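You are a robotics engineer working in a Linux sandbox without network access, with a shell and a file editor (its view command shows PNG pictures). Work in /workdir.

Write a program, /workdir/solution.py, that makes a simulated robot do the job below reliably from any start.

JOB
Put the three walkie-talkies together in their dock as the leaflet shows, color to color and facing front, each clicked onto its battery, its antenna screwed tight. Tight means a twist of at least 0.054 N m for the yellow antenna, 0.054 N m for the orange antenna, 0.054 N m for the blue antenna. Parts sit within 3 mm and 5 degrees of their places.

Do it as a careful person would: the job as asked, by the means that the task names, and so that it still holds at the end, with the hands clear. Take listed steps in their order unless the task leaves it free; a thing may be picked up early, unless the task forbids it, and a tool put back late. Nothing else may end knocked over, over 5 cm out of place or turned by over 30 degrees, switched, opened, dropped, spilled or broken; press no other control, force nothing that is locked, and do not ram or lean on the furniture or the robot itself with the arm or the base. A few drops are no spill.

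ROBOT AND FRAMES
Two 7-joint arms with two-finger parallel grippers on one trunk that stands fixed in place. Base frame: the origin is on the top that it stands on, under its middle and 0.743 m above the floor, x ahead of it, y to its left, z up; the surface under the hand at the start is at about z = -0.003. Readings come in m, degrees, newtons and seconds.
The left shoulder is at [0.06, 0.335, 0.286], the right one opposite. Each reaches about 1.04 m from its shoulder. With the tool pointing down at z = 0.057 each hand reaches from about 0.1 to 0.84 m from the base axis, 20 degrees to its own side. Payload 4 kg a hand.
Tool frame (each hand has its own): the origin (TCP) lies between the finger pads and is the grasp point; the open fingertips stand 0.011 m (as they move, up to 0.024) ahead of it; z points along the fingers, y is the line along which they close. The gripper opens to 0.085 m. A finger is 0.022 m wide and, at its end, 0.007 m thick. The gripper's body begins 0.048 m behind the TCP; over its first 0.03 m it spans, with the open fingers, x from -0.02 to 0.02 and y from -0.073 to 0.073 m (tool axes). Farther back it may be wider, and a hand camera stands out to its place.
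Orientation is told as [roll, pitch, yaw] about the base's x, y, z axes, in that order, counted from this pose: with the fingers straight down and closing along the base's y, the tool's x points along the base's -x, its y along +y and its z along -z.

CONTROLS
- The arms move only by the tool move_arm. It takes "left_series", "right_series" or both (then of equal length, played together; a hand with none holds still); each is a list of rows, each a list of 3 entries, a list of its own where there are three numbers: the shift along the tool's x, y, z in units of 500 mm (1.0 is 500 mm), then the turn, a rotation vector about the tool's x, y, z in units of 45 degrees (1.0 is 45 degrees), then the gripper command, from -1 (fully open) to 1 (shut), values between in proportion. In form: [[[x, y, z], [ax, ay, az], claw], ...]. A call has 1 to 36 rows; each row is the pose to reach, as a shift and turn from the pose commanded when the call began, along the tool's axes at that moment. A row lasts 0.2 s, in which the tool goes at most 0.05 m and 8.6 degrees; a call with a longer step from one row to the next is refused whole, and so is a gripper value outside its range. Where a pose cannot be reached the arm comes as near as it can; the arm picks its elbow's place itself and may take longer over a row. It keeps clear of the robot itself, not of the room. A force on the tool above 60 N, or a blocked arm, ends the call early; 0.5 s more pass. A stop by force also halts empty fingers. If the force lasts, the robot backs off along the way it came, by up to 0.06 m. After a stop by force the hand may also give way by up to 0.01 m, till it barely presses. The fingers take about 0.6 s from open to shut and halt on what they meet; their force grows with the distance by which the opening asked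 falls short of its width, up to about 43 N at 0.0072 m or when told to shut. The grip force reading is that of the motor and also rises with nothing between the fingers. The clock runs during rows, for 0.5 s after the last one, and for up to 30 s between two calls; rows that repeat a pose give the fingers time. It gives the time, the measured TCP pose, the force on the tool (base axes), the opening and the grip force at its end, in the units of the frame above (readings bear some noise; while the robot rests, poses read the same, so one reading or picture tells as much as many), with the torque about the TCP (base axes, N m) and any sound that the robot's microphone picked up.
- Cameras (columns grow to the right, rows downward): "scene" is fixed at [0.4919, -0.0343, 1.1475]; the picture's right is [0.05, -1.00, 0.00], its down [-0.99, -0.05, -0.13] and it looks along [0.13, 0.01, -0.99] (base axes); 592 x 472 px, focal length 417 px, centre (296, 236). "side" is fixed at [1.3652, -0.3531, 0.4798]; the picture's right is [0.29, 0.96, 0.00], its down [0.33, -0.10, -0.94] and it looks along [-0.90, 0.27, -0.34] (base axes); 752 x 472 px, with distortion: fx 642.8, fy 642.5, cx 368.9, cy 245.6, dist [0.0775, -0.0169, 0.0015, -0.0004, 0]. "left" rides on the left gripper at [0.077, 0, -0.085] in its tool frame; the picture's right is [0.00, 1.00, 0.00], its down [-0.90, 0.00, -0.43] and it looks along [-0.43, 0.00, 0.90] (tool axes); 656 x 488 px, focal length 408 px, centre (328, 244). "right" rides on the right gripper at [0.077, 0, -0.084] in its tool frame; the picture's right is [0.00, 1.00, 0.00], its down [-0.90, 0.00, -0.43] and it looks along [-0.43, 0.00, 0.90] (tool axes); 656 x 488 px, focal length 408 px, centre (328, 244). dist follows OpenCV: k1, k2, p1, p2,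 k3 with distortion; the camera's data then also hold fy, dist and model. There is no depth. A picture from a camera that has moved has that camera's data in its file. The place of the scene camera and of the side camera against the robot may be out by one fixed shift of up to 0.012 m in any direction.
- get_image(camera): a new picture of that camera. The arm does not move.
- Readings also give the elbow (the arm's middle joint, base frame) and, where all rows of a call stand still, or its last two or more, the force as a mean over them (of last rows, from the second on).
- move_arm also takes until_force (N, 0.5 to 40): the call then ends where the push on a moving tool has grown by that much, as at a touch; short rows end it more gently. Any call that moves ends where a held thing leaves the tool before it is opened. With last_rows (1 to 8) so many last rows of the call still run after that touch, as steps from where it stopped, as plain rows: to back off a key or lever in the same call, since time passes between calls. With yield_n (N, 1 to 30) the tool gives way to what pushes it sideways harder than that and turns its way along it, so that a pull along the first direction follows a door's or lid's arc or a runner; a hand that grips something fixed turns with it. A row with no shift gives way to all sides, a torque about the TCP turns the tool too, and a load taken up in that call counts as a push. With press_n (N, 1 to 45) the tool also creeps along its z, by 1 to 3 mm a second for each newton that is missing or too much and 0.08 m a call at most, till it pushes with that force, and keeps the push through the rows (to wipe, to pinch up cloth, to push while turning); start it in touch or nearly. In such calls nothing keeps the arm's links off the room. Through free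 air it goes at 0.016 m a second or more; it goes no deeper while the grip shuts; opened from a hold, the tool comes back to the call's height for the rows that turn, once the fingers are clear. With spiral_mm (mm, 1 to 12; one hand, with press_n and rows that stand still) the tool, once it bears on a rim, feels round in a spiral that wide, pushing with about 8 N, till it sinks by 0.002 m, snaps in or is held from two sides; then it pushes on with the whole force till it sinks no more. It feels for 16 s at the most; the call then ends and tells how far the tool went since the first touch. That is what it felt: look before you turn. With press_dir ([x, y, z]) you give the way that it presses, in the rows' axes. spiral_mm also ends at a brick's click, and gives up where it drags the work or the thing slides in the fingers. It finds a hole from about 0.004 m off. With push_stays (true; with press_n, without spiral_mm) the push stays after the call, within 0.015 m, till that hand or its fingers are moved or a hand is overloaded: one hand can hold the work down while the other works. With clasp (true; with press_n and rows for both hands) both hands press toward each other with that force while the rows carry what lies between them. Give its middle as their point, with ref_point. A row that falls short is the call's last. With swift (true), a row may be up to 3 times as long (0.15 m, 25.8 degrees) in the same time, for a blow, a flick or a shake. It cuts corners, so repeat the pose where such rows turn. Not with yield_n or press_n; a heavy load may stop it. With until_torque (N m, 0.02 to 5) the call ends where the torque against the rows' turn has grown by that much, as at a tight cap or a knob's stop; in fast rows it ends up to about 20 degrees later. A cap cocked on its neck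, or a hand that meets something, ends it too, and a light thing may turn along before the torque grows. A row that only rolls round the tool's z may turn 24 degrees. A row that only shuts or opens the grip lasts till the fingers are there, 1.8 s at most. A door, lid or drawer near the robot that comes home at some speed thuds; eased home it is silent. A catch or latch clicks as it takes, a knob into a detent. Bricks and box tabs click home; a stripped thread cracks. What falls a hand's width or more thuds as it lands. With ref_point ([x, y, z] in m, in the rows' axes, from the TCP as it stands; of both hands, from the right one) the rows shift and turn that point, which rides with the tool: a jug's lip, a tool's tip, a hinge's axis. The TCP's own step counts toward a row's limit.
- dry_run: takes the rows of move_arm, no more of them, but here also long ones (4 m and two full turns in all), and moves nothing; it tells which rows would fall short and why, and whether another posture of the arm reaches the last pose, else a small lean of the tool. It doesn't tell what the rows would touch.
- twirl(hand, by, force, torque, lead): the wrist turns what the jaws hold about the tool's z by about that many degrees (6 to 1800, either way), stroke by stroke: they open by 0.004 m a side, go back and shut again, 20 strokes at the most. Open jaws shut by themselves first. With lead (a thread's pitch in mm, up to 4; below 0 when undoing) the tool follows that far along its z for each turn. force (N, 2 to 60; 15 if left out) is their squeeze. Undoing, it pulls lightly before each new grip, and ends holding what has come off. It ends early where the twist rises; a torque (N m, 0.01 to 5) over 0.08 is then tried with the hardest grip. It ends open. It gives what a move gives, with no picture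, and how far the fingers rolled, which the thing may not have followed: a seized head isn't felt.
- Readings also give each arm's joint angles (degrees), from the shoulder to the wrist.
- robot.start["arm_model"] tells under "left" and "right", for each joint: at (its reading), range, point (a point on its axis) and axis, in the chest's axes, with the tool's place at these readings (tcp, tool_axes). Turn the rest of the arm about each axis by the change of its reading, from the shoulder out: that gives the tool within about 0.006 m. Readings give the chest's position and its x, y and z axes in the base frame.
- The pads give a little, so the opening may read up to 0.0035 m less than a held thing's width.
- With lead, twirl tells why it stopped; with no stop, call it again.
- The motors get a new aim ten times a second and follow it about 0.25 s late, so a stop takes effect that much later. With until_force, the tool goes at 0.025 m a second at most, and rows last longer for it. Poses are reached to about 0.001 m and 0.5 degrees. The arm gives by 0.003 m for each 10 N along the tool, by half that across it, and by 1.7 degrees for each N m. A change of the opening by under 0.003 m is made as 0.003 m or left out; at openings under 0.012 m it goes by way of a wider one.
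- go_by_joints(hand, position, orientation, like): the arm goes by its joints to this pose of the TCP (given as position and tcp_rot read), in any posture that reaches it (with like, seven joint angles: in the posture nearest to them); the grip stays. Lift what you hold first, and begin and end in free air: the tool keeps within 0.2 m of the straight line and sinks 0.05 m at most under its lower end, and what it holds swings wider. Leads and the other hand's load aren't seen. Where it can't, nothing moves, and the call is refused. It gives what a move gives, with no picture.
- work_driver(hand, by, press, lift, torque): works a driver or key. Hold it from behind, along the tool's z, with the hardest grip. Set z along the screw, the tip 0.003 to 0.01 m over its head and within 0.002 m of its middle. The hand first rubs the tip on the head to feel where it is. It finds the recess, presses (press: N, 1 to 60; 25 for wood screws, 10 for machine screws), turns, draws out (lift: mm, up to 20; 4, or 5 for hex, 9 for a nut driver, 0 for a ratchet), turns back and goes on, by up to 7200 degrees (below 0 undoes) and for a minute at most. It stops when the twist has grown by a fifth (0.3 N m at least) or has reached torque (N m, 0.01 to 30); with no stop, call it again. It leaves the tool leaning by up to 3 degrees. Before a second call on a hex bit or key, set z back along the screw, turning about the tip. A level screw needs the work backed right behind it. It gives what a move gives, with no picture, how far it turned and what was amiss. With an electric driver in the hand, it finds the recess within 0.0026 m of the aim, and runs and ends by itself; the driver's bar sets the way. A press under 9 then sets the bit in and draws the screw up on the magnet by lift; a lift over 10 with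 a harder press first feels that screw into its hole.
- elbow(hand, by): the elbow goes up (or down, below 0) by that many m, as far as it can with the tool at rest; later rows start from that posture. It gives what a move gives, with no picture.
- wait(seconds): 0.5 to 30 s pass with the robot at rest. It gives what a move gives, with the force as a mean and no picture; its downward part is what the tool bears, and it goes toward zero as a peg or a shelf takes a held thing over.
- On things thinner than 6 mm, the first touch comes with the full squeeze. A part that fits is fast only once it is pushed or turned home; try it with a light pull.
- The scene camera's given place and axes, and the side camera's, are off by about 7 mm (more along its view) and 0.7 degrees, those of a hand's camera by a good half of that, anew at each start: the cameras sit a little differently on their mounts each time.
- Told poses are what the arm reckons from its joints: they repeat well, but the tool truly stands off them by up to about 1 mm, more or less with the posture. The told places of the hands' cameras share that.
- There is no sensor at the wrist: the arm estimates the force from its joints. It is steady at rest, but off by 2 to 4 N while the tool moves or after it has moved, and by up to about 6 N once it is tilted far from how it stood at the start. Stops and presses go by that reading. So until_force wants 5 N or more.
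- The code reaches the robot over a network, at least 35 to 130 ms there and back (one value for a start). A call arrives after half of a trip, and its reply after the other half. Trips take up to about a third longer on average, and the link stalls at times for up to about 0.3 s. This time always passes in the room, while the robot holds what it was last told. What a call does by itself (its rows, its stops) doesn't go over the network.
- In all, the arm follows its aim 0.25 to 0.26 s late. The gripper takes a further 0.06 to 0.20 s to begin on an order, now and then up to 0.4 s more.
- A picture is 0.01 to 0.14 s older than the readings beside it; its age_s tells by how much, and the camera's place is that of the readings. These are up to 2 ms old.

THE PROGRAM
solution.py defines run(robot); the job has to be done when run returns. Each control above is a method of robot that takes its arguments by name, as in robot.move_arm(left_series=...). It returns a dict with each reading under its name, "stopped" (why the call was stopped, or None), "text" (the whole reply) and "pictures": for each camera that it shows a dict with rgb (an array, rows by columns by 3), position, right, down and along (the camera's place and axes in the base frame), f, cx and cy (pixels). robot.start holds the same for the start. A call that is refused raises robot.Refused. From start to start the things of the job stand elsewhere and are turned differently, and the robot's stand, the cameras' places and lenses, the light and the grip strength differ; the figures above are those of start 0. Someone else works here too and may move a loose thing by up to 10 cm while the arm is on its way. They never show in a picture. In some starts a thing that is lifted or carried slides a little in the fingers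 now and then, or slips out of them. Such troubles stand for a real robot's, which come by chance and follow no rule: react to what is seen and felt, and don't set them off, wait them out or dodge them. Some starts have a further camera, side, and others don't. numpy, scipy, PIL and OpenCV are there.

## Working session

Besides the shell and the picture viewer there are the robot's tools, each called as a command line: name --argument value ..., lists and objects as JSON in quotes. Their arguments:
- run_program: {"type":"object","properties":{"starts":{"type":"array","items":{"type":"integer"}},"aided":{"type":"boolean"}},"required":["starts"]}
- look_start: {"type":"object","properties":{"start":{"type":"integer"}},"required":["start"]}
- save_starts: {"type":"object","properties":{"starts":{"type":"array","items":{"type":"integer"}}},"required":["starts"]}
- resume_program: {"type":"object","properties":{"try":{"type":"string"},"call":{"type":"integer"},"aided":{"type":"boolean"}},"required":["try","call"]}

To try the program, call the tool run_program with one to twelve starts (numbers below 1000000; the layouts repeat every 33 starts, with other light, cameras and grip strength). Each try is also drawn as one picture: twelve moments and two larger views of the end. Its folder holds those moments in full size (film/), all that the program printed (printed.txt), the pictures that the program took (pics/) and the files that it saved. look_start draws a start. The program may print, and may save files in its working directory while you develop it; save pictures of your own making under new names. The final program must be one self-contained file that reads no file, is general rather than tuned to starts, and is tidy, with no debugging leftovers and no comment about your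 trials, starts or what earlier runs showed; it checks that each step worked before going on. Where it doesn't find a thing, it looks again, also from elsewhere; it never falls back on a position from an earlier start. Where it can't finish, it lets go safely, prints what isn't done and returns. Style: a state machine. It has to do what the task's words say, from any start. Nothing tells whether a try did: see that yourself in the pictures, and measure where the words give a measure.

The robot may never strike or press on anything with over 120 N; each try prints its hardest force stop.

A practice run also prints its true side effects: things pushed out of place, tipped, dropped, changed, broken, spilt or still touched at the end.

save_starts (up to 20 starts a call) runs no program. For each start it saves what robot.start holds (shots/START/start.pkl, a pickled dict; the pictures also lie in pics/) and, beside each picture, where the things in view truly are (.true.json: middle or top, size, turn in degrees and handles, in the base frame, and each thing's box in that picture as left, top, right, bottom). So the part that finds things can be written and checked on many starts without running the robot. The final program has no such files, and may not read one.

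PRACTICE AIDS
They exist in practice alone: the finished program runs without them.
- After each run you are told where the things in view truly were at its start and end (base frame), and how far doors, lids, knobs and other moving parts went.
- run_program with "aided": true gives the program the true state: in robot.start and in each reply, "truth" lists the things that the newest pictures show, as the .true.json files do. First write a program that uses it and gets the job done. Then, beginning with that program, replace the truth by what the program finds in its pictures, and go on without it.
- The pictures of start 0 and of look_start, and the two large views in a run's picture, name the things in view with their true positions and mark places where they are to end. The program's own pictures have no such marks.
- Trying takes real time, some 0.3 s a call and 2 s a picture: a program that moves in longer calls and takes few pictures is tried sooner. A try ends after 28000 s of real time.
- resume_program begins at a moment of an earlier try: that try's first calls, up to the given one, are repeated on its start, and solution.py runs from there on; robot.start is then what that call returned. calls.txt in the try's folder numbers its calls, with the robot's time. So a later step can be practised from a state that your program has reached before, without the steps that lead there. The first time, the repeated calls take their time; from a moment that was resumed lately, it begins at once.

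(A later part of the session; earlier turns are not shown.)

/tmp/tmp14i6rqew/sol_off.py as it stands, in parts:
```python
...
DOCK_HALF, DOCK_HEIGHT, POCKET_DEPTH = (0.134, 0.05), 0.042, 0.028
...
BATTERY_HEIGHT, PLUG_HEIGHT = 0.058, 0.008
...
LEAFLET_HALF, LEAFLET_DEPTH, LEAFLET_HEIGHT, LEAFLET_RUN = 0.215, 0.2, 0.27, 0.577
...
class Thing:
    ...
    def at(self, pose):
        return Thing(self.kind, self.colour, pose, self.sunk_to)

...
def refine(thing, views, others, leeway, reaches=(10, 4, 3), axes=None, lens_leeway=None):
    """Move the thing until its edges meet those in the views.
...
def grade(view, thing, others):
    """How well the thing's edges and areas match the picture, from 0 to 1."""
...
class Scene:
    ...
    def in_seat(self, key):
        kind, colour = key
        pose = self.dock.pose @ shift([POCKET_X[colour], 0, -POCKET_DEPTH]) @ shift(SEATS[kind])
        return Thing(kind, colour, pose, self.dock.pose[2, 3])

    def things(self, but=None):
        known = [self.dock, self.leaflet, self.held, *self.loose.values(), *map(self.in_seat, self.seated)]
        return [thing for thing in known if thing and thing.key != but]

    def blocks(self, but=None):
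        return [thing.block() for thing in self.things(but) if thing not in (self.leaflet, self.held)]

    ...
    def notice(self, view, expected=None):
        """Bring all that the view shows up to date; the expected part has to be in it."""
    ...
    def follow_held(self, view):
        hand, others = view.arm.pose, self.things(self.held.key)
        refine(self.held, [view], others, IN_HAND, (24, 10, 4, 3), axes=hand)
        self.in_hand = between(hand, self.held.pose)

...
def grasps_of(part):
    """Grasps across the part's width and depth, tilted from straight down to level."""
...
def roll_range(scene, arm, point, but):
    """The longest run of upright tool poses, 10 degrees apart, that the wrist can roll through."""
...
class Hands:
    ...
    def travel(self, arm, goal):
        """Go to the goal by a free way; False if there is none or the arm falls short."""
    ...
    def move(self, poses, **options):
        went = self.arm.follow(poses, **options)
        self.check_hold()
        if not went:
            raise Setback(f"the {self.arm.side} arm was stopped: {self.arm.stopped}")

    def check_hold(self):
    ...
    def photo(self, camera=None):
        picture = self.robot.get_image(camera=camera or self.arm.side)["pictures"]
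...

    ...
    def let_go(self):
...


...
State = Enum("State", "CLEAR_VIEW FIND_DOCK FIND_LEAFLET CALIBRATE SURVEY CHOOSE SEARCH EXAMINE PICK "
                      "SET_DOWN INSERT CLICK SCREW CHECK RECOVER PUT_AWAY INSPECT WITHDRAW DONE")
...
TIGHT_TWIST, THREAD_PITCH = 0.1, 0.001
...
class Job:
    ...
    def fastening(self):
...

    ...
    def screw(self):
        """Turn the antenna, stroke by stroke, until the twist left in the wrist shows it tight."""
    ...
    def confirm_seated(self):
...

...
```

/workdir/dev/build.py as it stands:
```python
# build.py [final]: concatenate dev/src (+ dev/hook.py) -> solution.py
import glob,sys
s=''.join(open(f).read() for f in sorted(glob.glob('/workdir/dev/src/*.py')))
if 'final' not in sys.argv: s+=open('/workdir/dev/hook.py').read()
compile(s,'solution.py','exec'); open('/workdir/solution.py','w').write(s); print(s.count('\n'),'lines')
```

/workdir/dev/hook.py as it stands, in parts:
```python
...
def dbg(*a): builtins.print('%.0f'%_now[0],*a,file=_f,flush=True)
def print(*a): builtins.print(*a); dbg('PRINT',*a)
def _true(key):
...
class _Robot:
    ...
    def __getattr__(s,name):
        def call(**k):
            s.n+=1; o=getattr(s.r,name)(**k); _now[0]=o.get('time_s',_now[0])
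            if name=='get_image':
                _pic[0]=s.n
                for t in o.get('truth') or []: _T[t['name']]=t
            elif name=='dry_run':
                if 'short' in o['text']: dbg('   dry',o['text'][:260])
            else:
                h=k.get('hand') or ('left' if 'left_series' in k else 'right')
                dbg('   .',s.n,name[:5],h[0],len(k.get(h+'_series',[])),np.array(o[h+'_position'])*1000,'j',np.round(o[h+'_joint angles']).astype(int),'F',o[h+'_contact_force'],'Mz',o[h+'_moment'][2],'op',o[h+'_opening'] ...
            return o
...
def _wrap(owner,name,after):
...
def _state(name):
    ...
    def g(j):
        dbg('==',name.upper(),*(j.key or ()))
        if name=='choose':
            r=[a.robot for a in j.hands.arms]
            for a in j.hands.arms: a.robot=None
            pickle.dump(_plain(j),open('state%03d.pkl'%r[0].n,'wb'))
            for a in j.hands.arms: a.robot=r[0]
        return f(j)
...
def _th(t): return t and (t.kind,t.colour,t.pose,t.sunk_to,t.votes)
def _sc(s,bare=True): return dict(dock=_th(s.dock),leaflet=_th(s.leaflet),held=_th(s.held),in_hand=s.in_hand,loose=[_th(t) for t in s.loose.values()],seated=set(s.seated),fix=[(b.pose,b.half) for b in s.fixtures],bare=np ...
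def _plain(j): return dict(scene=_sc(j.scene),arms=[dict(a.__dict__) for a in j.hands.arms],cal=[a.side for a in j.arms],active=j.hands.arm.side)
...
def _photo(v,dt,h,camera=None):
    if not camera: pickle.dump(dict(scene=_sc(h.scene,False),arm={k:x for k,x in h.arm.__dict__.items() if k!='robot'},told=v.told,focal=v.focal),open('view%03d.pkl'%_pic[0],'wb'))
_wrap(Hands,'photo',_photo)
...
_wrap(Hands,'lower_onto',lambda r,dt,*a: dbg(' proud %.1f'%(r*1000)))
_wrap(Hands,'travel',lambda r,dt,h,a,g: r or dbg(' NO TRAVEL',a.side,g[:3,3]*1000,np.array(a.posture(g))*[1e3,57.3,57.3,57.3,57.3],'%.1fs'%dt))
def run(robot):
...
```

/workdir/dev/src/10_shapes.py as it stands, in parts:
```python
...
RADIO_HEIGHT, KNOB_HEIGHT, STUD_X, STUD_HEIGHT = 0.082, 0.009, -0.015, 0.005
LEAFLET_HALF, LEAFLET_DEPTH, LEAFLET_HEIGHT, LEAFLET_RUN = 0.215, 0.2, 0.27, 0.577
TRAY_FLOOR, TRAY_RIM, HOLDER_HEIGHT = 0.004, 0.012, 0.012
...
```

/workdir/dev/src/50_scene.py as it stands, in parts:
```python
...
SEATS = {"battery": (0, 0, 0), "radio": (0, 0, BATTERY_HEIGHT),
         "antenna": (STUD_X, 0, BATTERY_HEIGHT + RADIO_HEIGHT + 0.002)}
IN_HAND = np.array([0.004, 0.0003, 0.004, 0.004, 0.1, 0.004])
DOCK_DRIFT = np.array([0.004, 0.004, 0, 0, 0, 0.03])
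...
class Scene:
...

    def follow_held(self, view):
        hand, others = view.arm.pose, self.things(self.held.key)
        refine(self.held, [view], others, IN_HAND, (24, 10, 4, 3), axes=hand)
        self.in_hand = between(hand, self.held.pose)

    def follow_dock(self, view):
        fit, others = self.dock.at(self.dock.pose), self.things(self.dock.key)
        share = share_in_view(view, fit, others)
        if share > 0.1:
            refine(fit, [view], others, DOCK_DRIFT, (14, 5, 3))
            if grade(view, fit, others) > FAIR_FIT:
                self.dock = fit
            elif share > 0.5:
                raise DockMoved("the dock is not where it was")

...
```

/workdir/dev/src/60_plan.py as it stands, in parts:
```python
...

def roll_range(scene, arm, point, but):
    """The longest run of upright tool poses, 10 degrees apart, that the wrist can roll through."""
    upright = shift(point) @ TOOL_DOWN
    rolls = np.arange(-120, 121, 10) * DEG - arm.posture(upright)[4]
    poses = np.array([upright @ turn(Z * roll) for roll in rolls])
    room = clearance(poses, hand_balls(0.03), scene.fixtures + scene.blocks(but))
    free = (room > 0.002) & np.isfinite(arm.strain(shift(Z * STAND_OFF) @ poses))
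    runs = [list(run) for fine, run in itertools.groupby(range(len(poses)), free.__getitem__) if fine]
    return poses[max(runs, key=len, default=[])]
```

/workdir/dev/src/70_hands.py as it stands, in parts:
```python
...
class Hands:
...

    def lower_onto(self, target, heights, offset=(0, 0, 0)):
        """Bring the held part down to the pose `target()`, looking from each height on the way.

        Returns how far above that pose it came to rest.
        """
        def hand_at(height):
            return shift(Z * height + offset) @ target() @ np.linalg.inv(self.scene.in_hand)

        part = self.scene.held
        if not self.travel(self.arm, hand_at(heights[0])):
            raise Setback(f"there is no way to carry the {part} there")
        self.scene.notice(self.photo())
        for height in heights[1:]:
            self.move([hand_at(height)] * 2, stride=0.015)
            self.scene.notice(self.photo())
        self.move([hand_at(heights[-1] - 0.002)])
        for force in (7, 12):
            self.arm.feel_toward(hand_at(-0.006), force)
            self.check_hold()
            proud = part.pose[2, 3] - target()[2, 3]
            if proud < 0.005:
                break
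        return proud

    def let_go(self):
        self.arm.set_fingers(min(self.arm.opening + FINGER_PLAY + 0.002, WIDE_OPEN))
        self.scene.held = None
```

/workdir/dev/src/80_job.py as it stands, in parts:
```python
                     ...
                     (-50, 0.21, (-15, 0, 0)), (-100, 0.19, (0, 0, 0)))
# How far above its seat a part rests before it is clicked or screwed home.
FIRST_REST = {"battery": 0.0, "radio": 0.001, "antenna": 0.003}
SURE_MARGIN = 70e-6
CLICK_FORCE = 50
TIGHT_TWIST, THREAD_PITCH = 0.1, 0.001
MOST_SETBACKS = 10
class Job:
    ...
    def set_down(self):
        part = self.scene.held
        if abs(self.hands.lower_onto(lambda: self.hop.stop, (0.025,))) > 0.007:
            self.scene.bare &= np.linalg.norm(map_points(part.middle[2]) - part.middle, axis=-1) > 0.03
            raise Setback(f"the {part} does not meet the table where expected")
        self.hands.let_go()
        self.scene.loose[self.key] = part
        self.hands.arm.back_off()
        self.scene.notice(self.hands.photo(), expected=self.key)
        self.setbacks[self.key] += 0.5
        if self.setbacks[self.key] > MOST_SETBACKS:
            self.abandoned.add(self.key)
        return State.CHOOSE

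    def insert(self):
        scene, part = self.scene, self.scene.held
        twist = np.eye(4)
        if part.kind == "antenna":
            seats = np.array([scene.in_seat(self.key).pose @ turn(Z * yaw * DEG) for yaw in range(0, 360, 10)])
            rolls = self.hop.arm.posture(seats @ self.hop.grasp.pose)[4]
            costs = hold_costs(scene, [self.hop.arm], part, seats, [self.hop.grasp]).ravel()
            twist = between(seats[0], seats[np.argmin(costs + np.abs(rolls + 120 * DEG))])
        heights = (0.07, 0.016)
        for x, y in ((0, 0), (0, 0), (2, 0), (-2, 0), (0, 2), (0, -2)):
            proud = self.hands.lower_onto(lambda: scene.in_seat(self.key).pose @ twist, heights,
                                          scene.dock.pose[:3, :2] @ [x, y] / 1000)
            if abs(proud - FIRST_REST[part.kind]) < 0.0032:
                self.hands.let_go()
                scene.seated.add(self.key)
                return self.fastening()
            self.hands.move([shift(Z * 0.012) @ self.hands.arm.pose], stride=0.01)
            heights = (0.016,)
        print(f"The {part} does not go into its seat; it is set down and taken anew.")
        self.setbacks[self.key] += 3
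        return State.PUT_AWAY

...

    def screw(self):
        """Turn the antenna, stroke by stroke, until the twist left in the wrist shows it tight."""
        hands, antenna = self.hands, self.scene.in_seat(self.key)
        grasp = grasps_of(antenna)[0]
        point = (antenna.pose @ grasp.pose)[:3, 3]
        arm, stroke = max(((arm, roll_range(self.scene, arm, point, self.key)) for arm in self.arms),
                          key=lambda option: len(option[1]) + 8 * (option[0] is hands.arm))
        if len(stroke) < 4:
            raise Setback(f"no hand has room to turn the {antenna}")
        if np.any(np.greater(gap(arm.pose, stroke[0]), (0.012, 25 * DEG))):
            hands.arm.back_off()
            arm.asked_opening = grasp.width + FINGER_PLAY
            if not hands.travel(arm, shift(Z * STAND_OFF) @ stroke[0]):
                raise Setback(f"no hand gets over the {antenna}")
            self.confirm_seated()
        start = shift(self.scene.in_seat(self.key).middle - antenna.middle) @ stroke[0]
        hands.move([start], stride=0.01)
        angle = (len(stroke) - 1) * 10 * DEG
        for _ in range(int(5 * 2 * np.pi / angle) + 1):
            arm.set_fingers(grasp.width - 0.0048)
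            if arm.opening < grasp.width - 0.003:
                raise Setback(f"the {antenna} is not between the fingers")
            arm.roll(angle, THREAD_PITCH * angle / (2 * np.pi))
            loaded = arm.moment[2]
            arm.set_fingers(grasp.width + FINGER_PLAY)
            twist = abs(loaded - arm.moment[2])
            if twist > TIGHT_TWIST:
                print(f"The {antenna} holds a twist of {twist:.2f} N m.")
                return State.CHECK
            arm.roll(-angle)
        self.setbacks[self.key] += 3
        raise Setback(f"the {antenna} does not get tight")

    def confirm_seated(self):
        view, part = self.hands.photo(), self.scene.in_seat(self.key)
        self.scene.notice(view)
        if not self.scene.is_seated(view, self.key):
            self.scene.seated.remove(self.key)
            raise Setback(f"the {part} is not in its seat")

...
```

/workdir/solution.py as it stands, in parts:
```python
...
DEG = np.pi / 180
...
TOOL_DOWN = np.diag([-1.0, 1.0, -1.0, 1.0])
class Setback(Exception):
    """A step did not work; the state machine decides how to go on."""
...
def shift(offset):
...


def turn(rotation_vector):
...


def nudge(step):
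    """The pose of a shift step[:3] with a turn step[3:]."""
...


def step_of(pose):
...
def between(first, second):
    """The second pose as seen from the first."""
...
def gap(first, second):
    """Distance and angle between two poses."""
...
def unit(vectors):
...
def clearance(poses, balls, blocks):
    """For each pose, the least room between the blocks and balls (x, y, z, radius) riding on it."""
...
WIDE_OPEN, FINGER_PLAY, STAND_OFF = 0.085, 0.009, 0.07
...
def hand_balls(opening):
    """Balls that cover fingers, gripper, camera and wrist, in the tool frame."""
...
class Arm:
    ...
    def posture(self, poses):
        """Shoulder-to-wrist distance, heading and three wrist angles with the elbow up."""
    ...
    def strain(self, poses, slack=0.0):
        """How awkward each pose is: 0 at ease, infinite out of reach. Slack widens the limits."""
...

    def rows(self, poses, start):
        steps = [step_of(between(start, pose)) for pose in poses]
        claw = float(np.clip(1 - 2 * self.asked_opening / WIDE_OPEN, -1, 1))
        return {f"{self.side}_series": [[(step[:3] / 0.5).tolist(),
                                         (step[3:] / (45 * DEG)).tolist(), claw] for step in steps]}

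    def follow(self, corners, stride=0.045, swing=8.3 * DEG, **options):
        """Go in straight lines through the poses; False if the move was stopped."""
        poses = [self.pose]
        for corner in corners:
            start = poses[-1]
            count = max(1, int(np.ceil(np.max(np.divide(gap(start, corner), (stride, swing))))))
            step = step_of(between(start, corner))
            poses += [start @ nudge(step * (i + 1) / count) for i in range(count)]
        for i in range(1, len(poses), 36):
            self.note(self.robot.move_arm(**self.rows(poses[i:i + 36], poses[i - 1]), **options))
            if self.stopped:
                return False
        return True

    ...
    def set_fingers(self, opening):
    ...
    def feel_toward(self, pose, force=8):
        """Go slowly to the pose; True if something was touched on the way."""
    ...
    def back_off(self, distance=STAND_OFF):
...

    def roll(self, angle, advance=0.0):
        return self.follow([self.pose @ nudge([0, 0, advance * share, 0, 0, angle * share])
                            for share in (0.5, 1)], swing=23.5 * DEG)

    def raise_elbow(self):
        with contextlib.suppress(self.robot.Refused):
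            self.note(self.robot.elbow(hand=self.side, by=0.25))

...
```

View /workdir/dev/m.png

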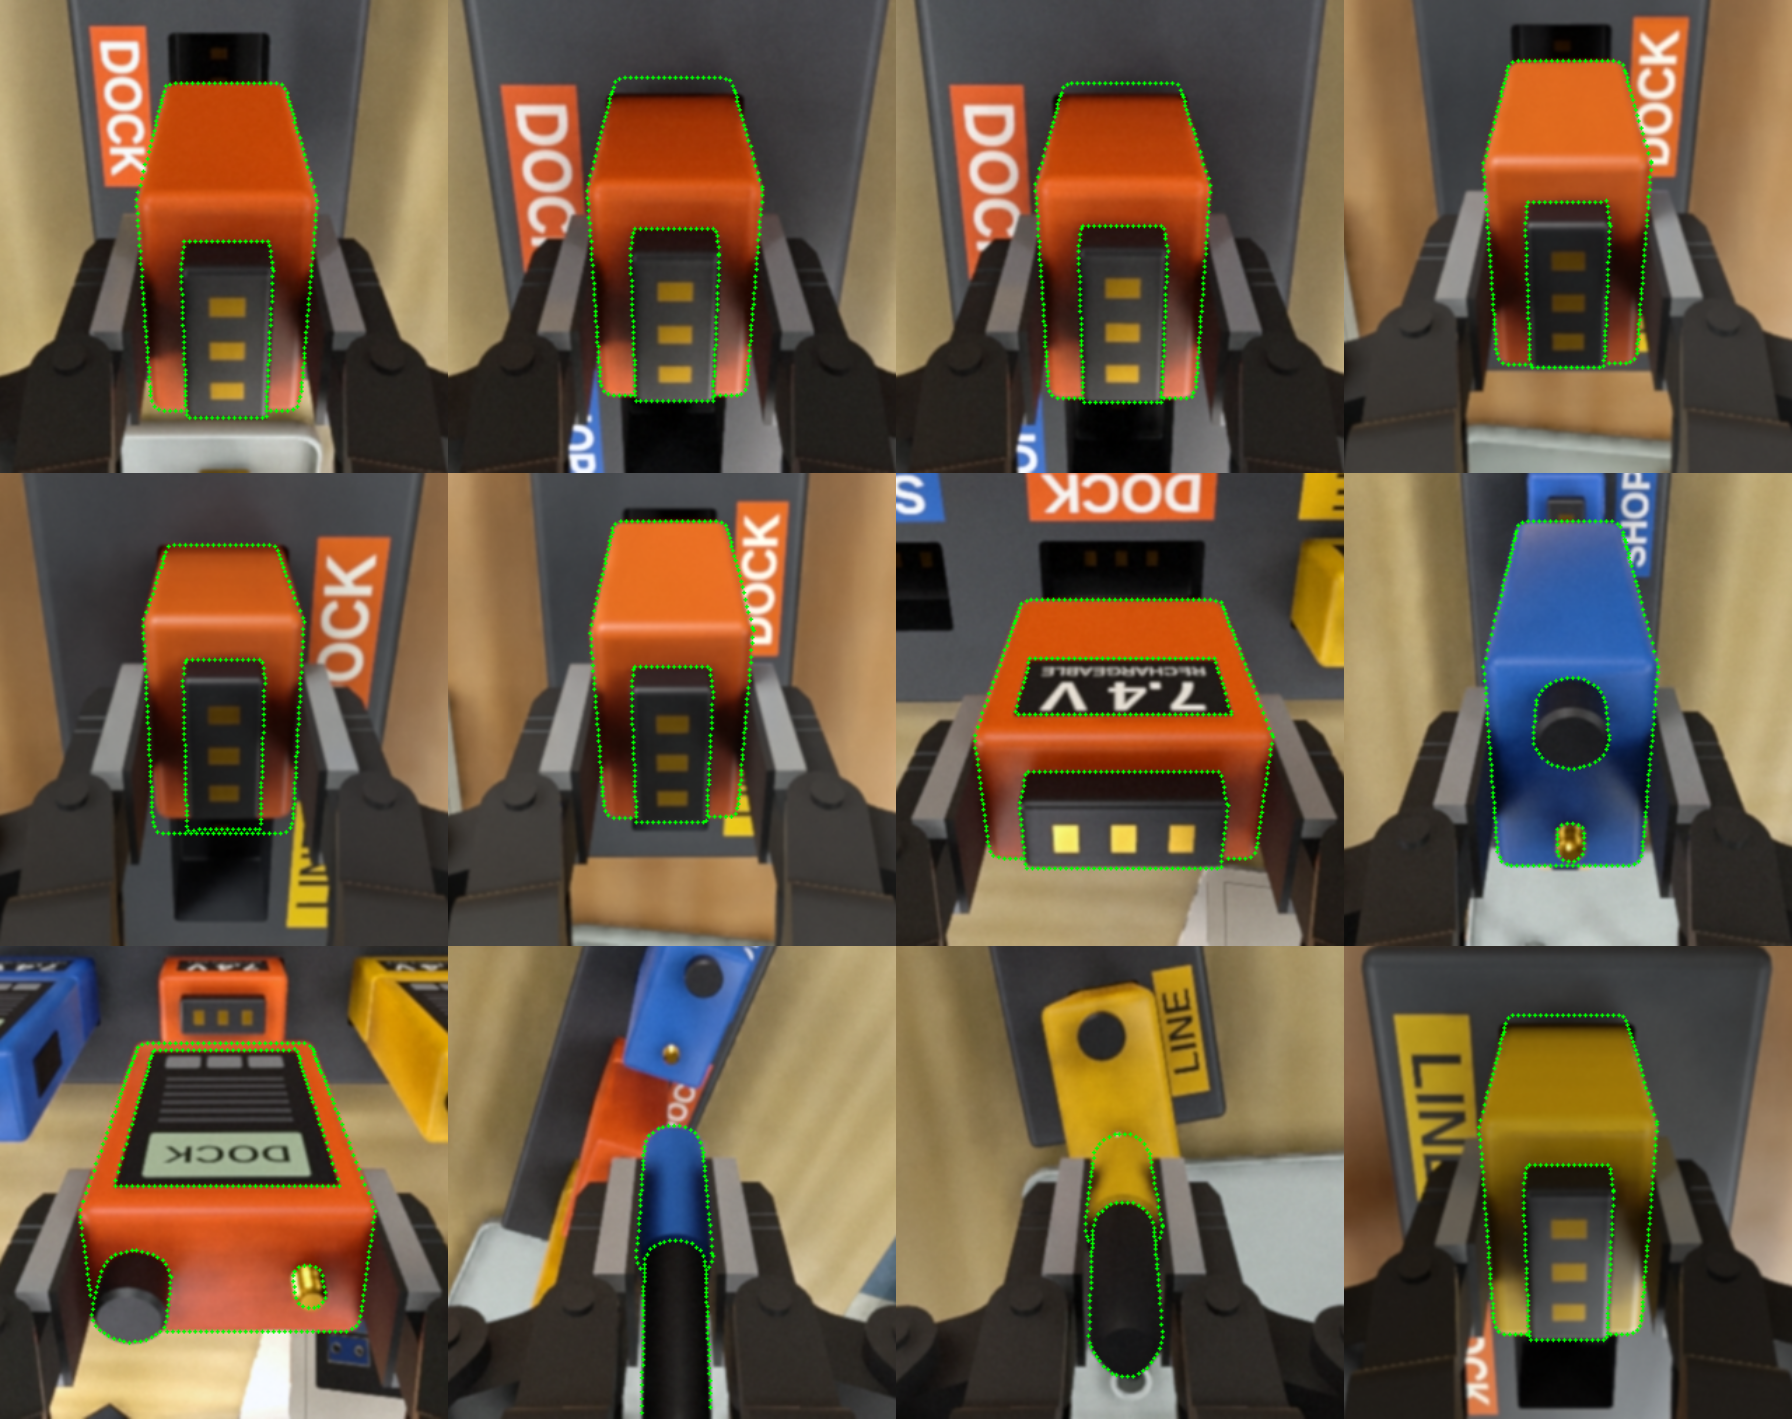

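```bash
cd /workdir && grep -h 'dry ' runs/014_start12/dbg.txt | sed 's/row [0-9, ]*(/(/' | cut -c1-220 | awk 'NR%3==1' | head -20
python3 - <<'EOF'
import re
def sub(f,a,b):
    p='/workdir/dev/src/'+f; s=open(p).read(); assert s.count(a)==1,(f,a,s.count(a)); open(p,'w').write(s.replace(a,b))
open('/workdir/dev/ed.py','w').write('''import glob
def sub(f,a,b):
    p=glob.glob('/workdir/dev/src/'+f+'*')[0] if f!='hook' else '/workdir/dev/hook.py'; s=open(p).read(); assert s.count(a)==1,(f,a,s.count(a)); open(p,'w').write(s.replace(a,b))
def block(f,a,z,b):
    """replace from a up to (not including) z"""
    p=glob.glob('/workdir/dev/src/'+f+'*')[0] if f!='hook' else '/workdir/dev/hook.py'; s=open(p).read(); assert s.count(a)==1,(f,a,s.count(a)); i=s.index(a); j=s.index(z,i+len(a)) if z else len(s); open(p,'w').write(s[:i]+b+s[j:])
''')
EOF
dev/py - <<'EOF'
from ed import *
block('40','    def rows(self','    def follow(','''    def rows(self, poses, start):
        """The poses as rows of a call; turns past a half circle are counted on, not wrapped."""
        claw = float(np.clip(1 - 2 * self.asked_opening / WIDE_OPEN, -1, 1))
        rows, spin = [], np.zeros(3)
        for pose in poses:
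            offset, short_way = np.split(step_of(between(start, pose)), 2)
            spin = min(short_way, short_way - 2 * np.pi * unit(short_way),
                       key=lambda way: np.linalg.norm(way - spin))
            rows.append([(offset / 0.5).tolist(), (spin / (45 * DEG)).tolist(), claw])
        return {f"{self.side}_series": rows}

''')
block('40','    def roll(self','    def raise_elbow','')
sub('50','RADIO_HEIGHT + 0.002)','RADIO_HEIGHT + 0.0005)')
block('50','    def follow_held','    def follow_dock','''    def follow_held(self, view):
        """Fit the held part: it may slide down in the fingers and, less readily, swing in them."""
        part, hand, others = self.held, view.arm.pose, self.things(self.held.key)
        refine(part, [view], others, SLIDING, (24, 10, 4, 3))
        swung = part.at(part.pose)
        refine(swung, [view], others, SWINGING, (24, 10, 4, 3), axes=hand)
        if grade(view, swung, others) > grade(view, part, others) + 0.5 * gap(part.pose, swung.pose)[1]:
            part.pose = swung.pose
        self.in_hand = between(hand, part.pose)

''')
sub('50','IN_HAND = np.array([0.004, 0.0003, 0.004, 0.004, 0.1, 0.004])','SLIDING = np.array([0.0003, 0.0003, 0.006, 0.004, 0.004, 0.004])\nSWINGING = np.array([0.004, 0.0003, 0.004, 0.004, 0.1, 0.004])')
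block('60','def roll_range','','''def roll_range(scene, arm, point, but):
    """A run of upright tool poses, 10 degrees apart, that the wrist can roll through with ease."""
    upright = shift(point) @ TOOL_DOWN
    rolls = np.arange(-140, 141, 10) * DEG
    poses = np.array([upright @ turn(Z * (roll - arm.posture(upright)[4])) for roll in rolls])
    room = clearance(poses, hand_balls(0.03), scene.fixtures + scene.blocks(but))
    free = (room > 0.002) & np.isfinite(arm.strain(shift(Z * STAND_OFF) @ poses))
    runs = [np.arange(first, last) for first in range(len(rolls))
            for last in range(first, min(first + 15, len(rolls)) + 1) if free[first:last].all()]
    return poses[max(runs, key=lambda run: (len(run), -abs(rolls[run].sum())))]
''')
block('70','    def lower_onto','    def let_go','''    def hand_for(self, pose, height):
        """The tool pose that has the held part that high above the pose."""
        return shift(Z * height) @ pose @ np.linalg.inv(self.scene.in_hand)

    def carry_over(self, pose, height):
        if not self.travel(self.arm, self.hand_for(pose, height)):
            raise Setback(f"there is no way to carry the {self.scene.held} there")
        self.scene.notice(self.photo())

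    def lower_onto(self, pose, height):
        """Bring the held part down from that height; returns how far above the pose it rests."""
        self.move([self.hand_for(pose, height - 0.002)])
        for force in (7, 12):
            self.arm.feel_toward(self.hand_for(pose, -0.006), force)
            self.check_hold()
            proud = self.scene.held.pose[2, 3] - pose[2, 3]
            if proud < 0.005:
                break
        return proud

    def stroke(self, start, angle, squeeze):
        """Turn an antenna from the start pose and go back open; returns the twist that it held."""
        arm = self.arm
        self.move([start], stride=0.01)
        arm.set_fingers(ANTENNA_WIDTH - squeeze)
        if arm.opening < ANTENNA_WIDTH - 0.003:
            raise Setback("the antenna is not between the fingers")
        self.move([start @ nudge([0, 0, THREAD_PITCH * angle / (2 * np.pi), 0, 0, angle])])
        loaded = arm.moment[2]
        arm.set_fingers(ANTENNA_WIDTH + FINGER_PLAY)
        return loaded - arm.moment[2]

''')
sub('70','"""Turn an antenna from the start pose and go back open; returns the twist that it held."""','"""Grip an antenna in the start pose, turn it and let go; returns the twist that it held."""')
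sub('10','LEAFLET_HALF, LEAFLET_DEPTH,','ANTENNA_WIDTH, THREAD_PITCH, THREAD_TURNS = 0.015, 0.001, 3\nLEAFLET_HALF, LEAFLET_DEPTH,')
block('80','# How far above its seat','SURE_MARGIN','''# How far above its seat a part meets the rim, and how far it rests before it is fastened.
RIM = {"battery": POCKET_DEPTH, "radio": PLUG_HEIGHT, "antenna": 0.009}
FIRST_REST = {"battery": 0.0, "radio": 0.0015, "antenna": 0.002}
''')
sub('80','TIGHT_TWIST, THREAD_PITCH = 0.1, 0.001','TIGHT_TWIST = 0.11')
sub('80','''        if abs(self.hands.lower_onto(lambda: self.hop.stop, (0.025,))) > 0.007:''','''        self.hands.carry_over(self.hop.stop, 0.025)
        if abs(self.hands.lower_onto(self.hop.stop, 0.025)) > 0.009:''')
block('80','            twist = between(seats[0]','        print(f"The {part} does not go','''            twist = between(seats[0], seats[np.argmin(costs + np.abs(rolls + 70 * DEG))])

        def seat():
            return scene.in_seat(self.key).pose @ twist

        hands, hover = self.hands, RIM[part.kind] + 0.011
        hands.carry_over(seat(), hover + 0.04)
        for x, y in ((0, 0), (0, 0), (2, 0), (-2, 0), (0, 2), (0, -2)):
            hands.move([hands.hand_for(seat(), hover)] * 2, stride=0.015)
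            scene.notice(hands.photo())
            proud = hands.lower_onto(shift(scene.dock.pose[:3, :2] @ [x, y] / 1000) @ seat(), hover)
            if abs(proud - FIRST_REST[part.kind]) < 0.003:
                hands.let_go()
                scene.seated.add(self.key)
                return self.fastening()
            hands.move([shift(Z * (hover + 0.004 - proud)) @ hands.arm.pose], stride=0.01)
''')
block('80','    def screw(self','    def confirm_seated','''    def screw(self):
        """Turn the antenna down its thread, stroke by stroke, until it holds the twist."""
        hands, antenna = self.hands, self.scene.in_seat(self.key)
        point = (antenna.pose @ grasps_of(antenna)[0].pose)[:3, 3]
        arm, run = max(((arm, roll_range(self.scene, arm, point, self.key)) for arm in self.arms),
                       key=lambda option: len(option[1]) + 6 * (option[0] is hands.arm))
        if len(run) < 4:
            raise Setback(f"no hand has room to turn the {antenna}")
        if gap(arm.pose, run[0])[0] > 0.015 or arm.pose[2, 2] > -0.9:
            hands.arm.back_off()
            arm.asked_opening = ANTENNA_WIDTH + FINGER_PLAY
            if not hands.travel(arm, shift(Z * STAND_OFF) @ run[0]):
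                raise Setback(f"no hand gets over the {antenna}")
            self.confirm_seated()
        start = shift(self.scene.in_seat(self.key).middle - antenna.middle) @ run[0]
        angle = (len(run) - 1) * 10 * DEG
        for turns, squeeze in ((THREAD_TURNS + 0.1, 0.006), (1, 0.007), (2, 0.009)):
            for _ in range(int(np.ceil(turns * 2 * np.pi / angle))):
                hands.stroke(start, angle, 0.006)
            twist = np.mean([hands.stroke(start, 16 * DEG, squeeze) for _ in range(3)])
            if twist > TIGHT_TWIST:
                print(f"The {antenna} holds a twist of {twist:.2f} N m.")
                return State.CHECK
        self.setbacks[self.key] += 3
        raise Setback(f"the {antenna} does not get tight")

''')
sub('hook',"told=v.told,focal=v.focal)","truth=dict(_T))")
sub('hook',"tint=s.table_tint)","tint=s.table_tint,headroom=s.headroom,holders={k:(b.pose,b.half) for k,b in s.holders.items()})")
sub('hook',"""                _pic[0]=s.n
                for t in o.get('truth') or []: _T[t['name']]=t
""","""                _pic[0]=s.n
""")
sub('hook',"""            if name=='get_image':""","""            for t in o.get('truth') or []: _T[t['name']]=t
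            if name=='get_image':""")
sub('hook',"_wrap(Hands,'travel'","""_J=[None]
_wrap(Hands,'stroke',lambda r,dt,h,s,a,q: dbg(' stroke %.0f twist %.2f'%(a/DEG,r),*[(t['centre'][2],t['yaw'],t['tilt']) for t in (_true(_J[0].key),_true(('radio',_J[0].key[1]))) if t]))
_wrap(Hands,'travel'""")
sub('hook',"        dbg('==',name.upper()","        _J[0]=j; dbg('==',name.upper()")
EOF
python3 dev/build.py; python3 -c "import ast;ast.parse(open('/workdir/solution.py').read())"
```

```text
12    dry right hand would fall short: (row 13: joint 6, 7 at its end (1 is at the shoulder); short by 0.016 m and 103.0 degrees; another posture of the arm reaches the last pose)
12    dry right hand would fall short: (row 13: joint 6, 7 at its end (1 is at the shoulder); short by 0.009 m and 107.0 degrees; another posture of the arm reaches the last pose)
12    dry right hand would fall short: (row 13: joint 6, 7 at its end (1 is at the shoulder); short by 0.007 m and 89.0 degrees; another posture of the arm reaches the last pose)
12    dry right hand would fall short: (row 15: joint 6, 7 at its end (1 is at the shoulder); short by 0.02 m and 127.0 degrees; another posture of the arm reaches the last pose)
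77    dry left hand would fall short: (row 21: joint 7 at its end (1 is at the shoulder); short by 0.002 m and 76.0 degrees; another posture of the arm reaches the last pose)
77    dry left hand would fall short: (row 18: joint 6, 7 at its end (1 is at the shoulder); short by 0.002 m and 81.0 degrees; another posture of the arm reaches the last pose)
1630 lines
```

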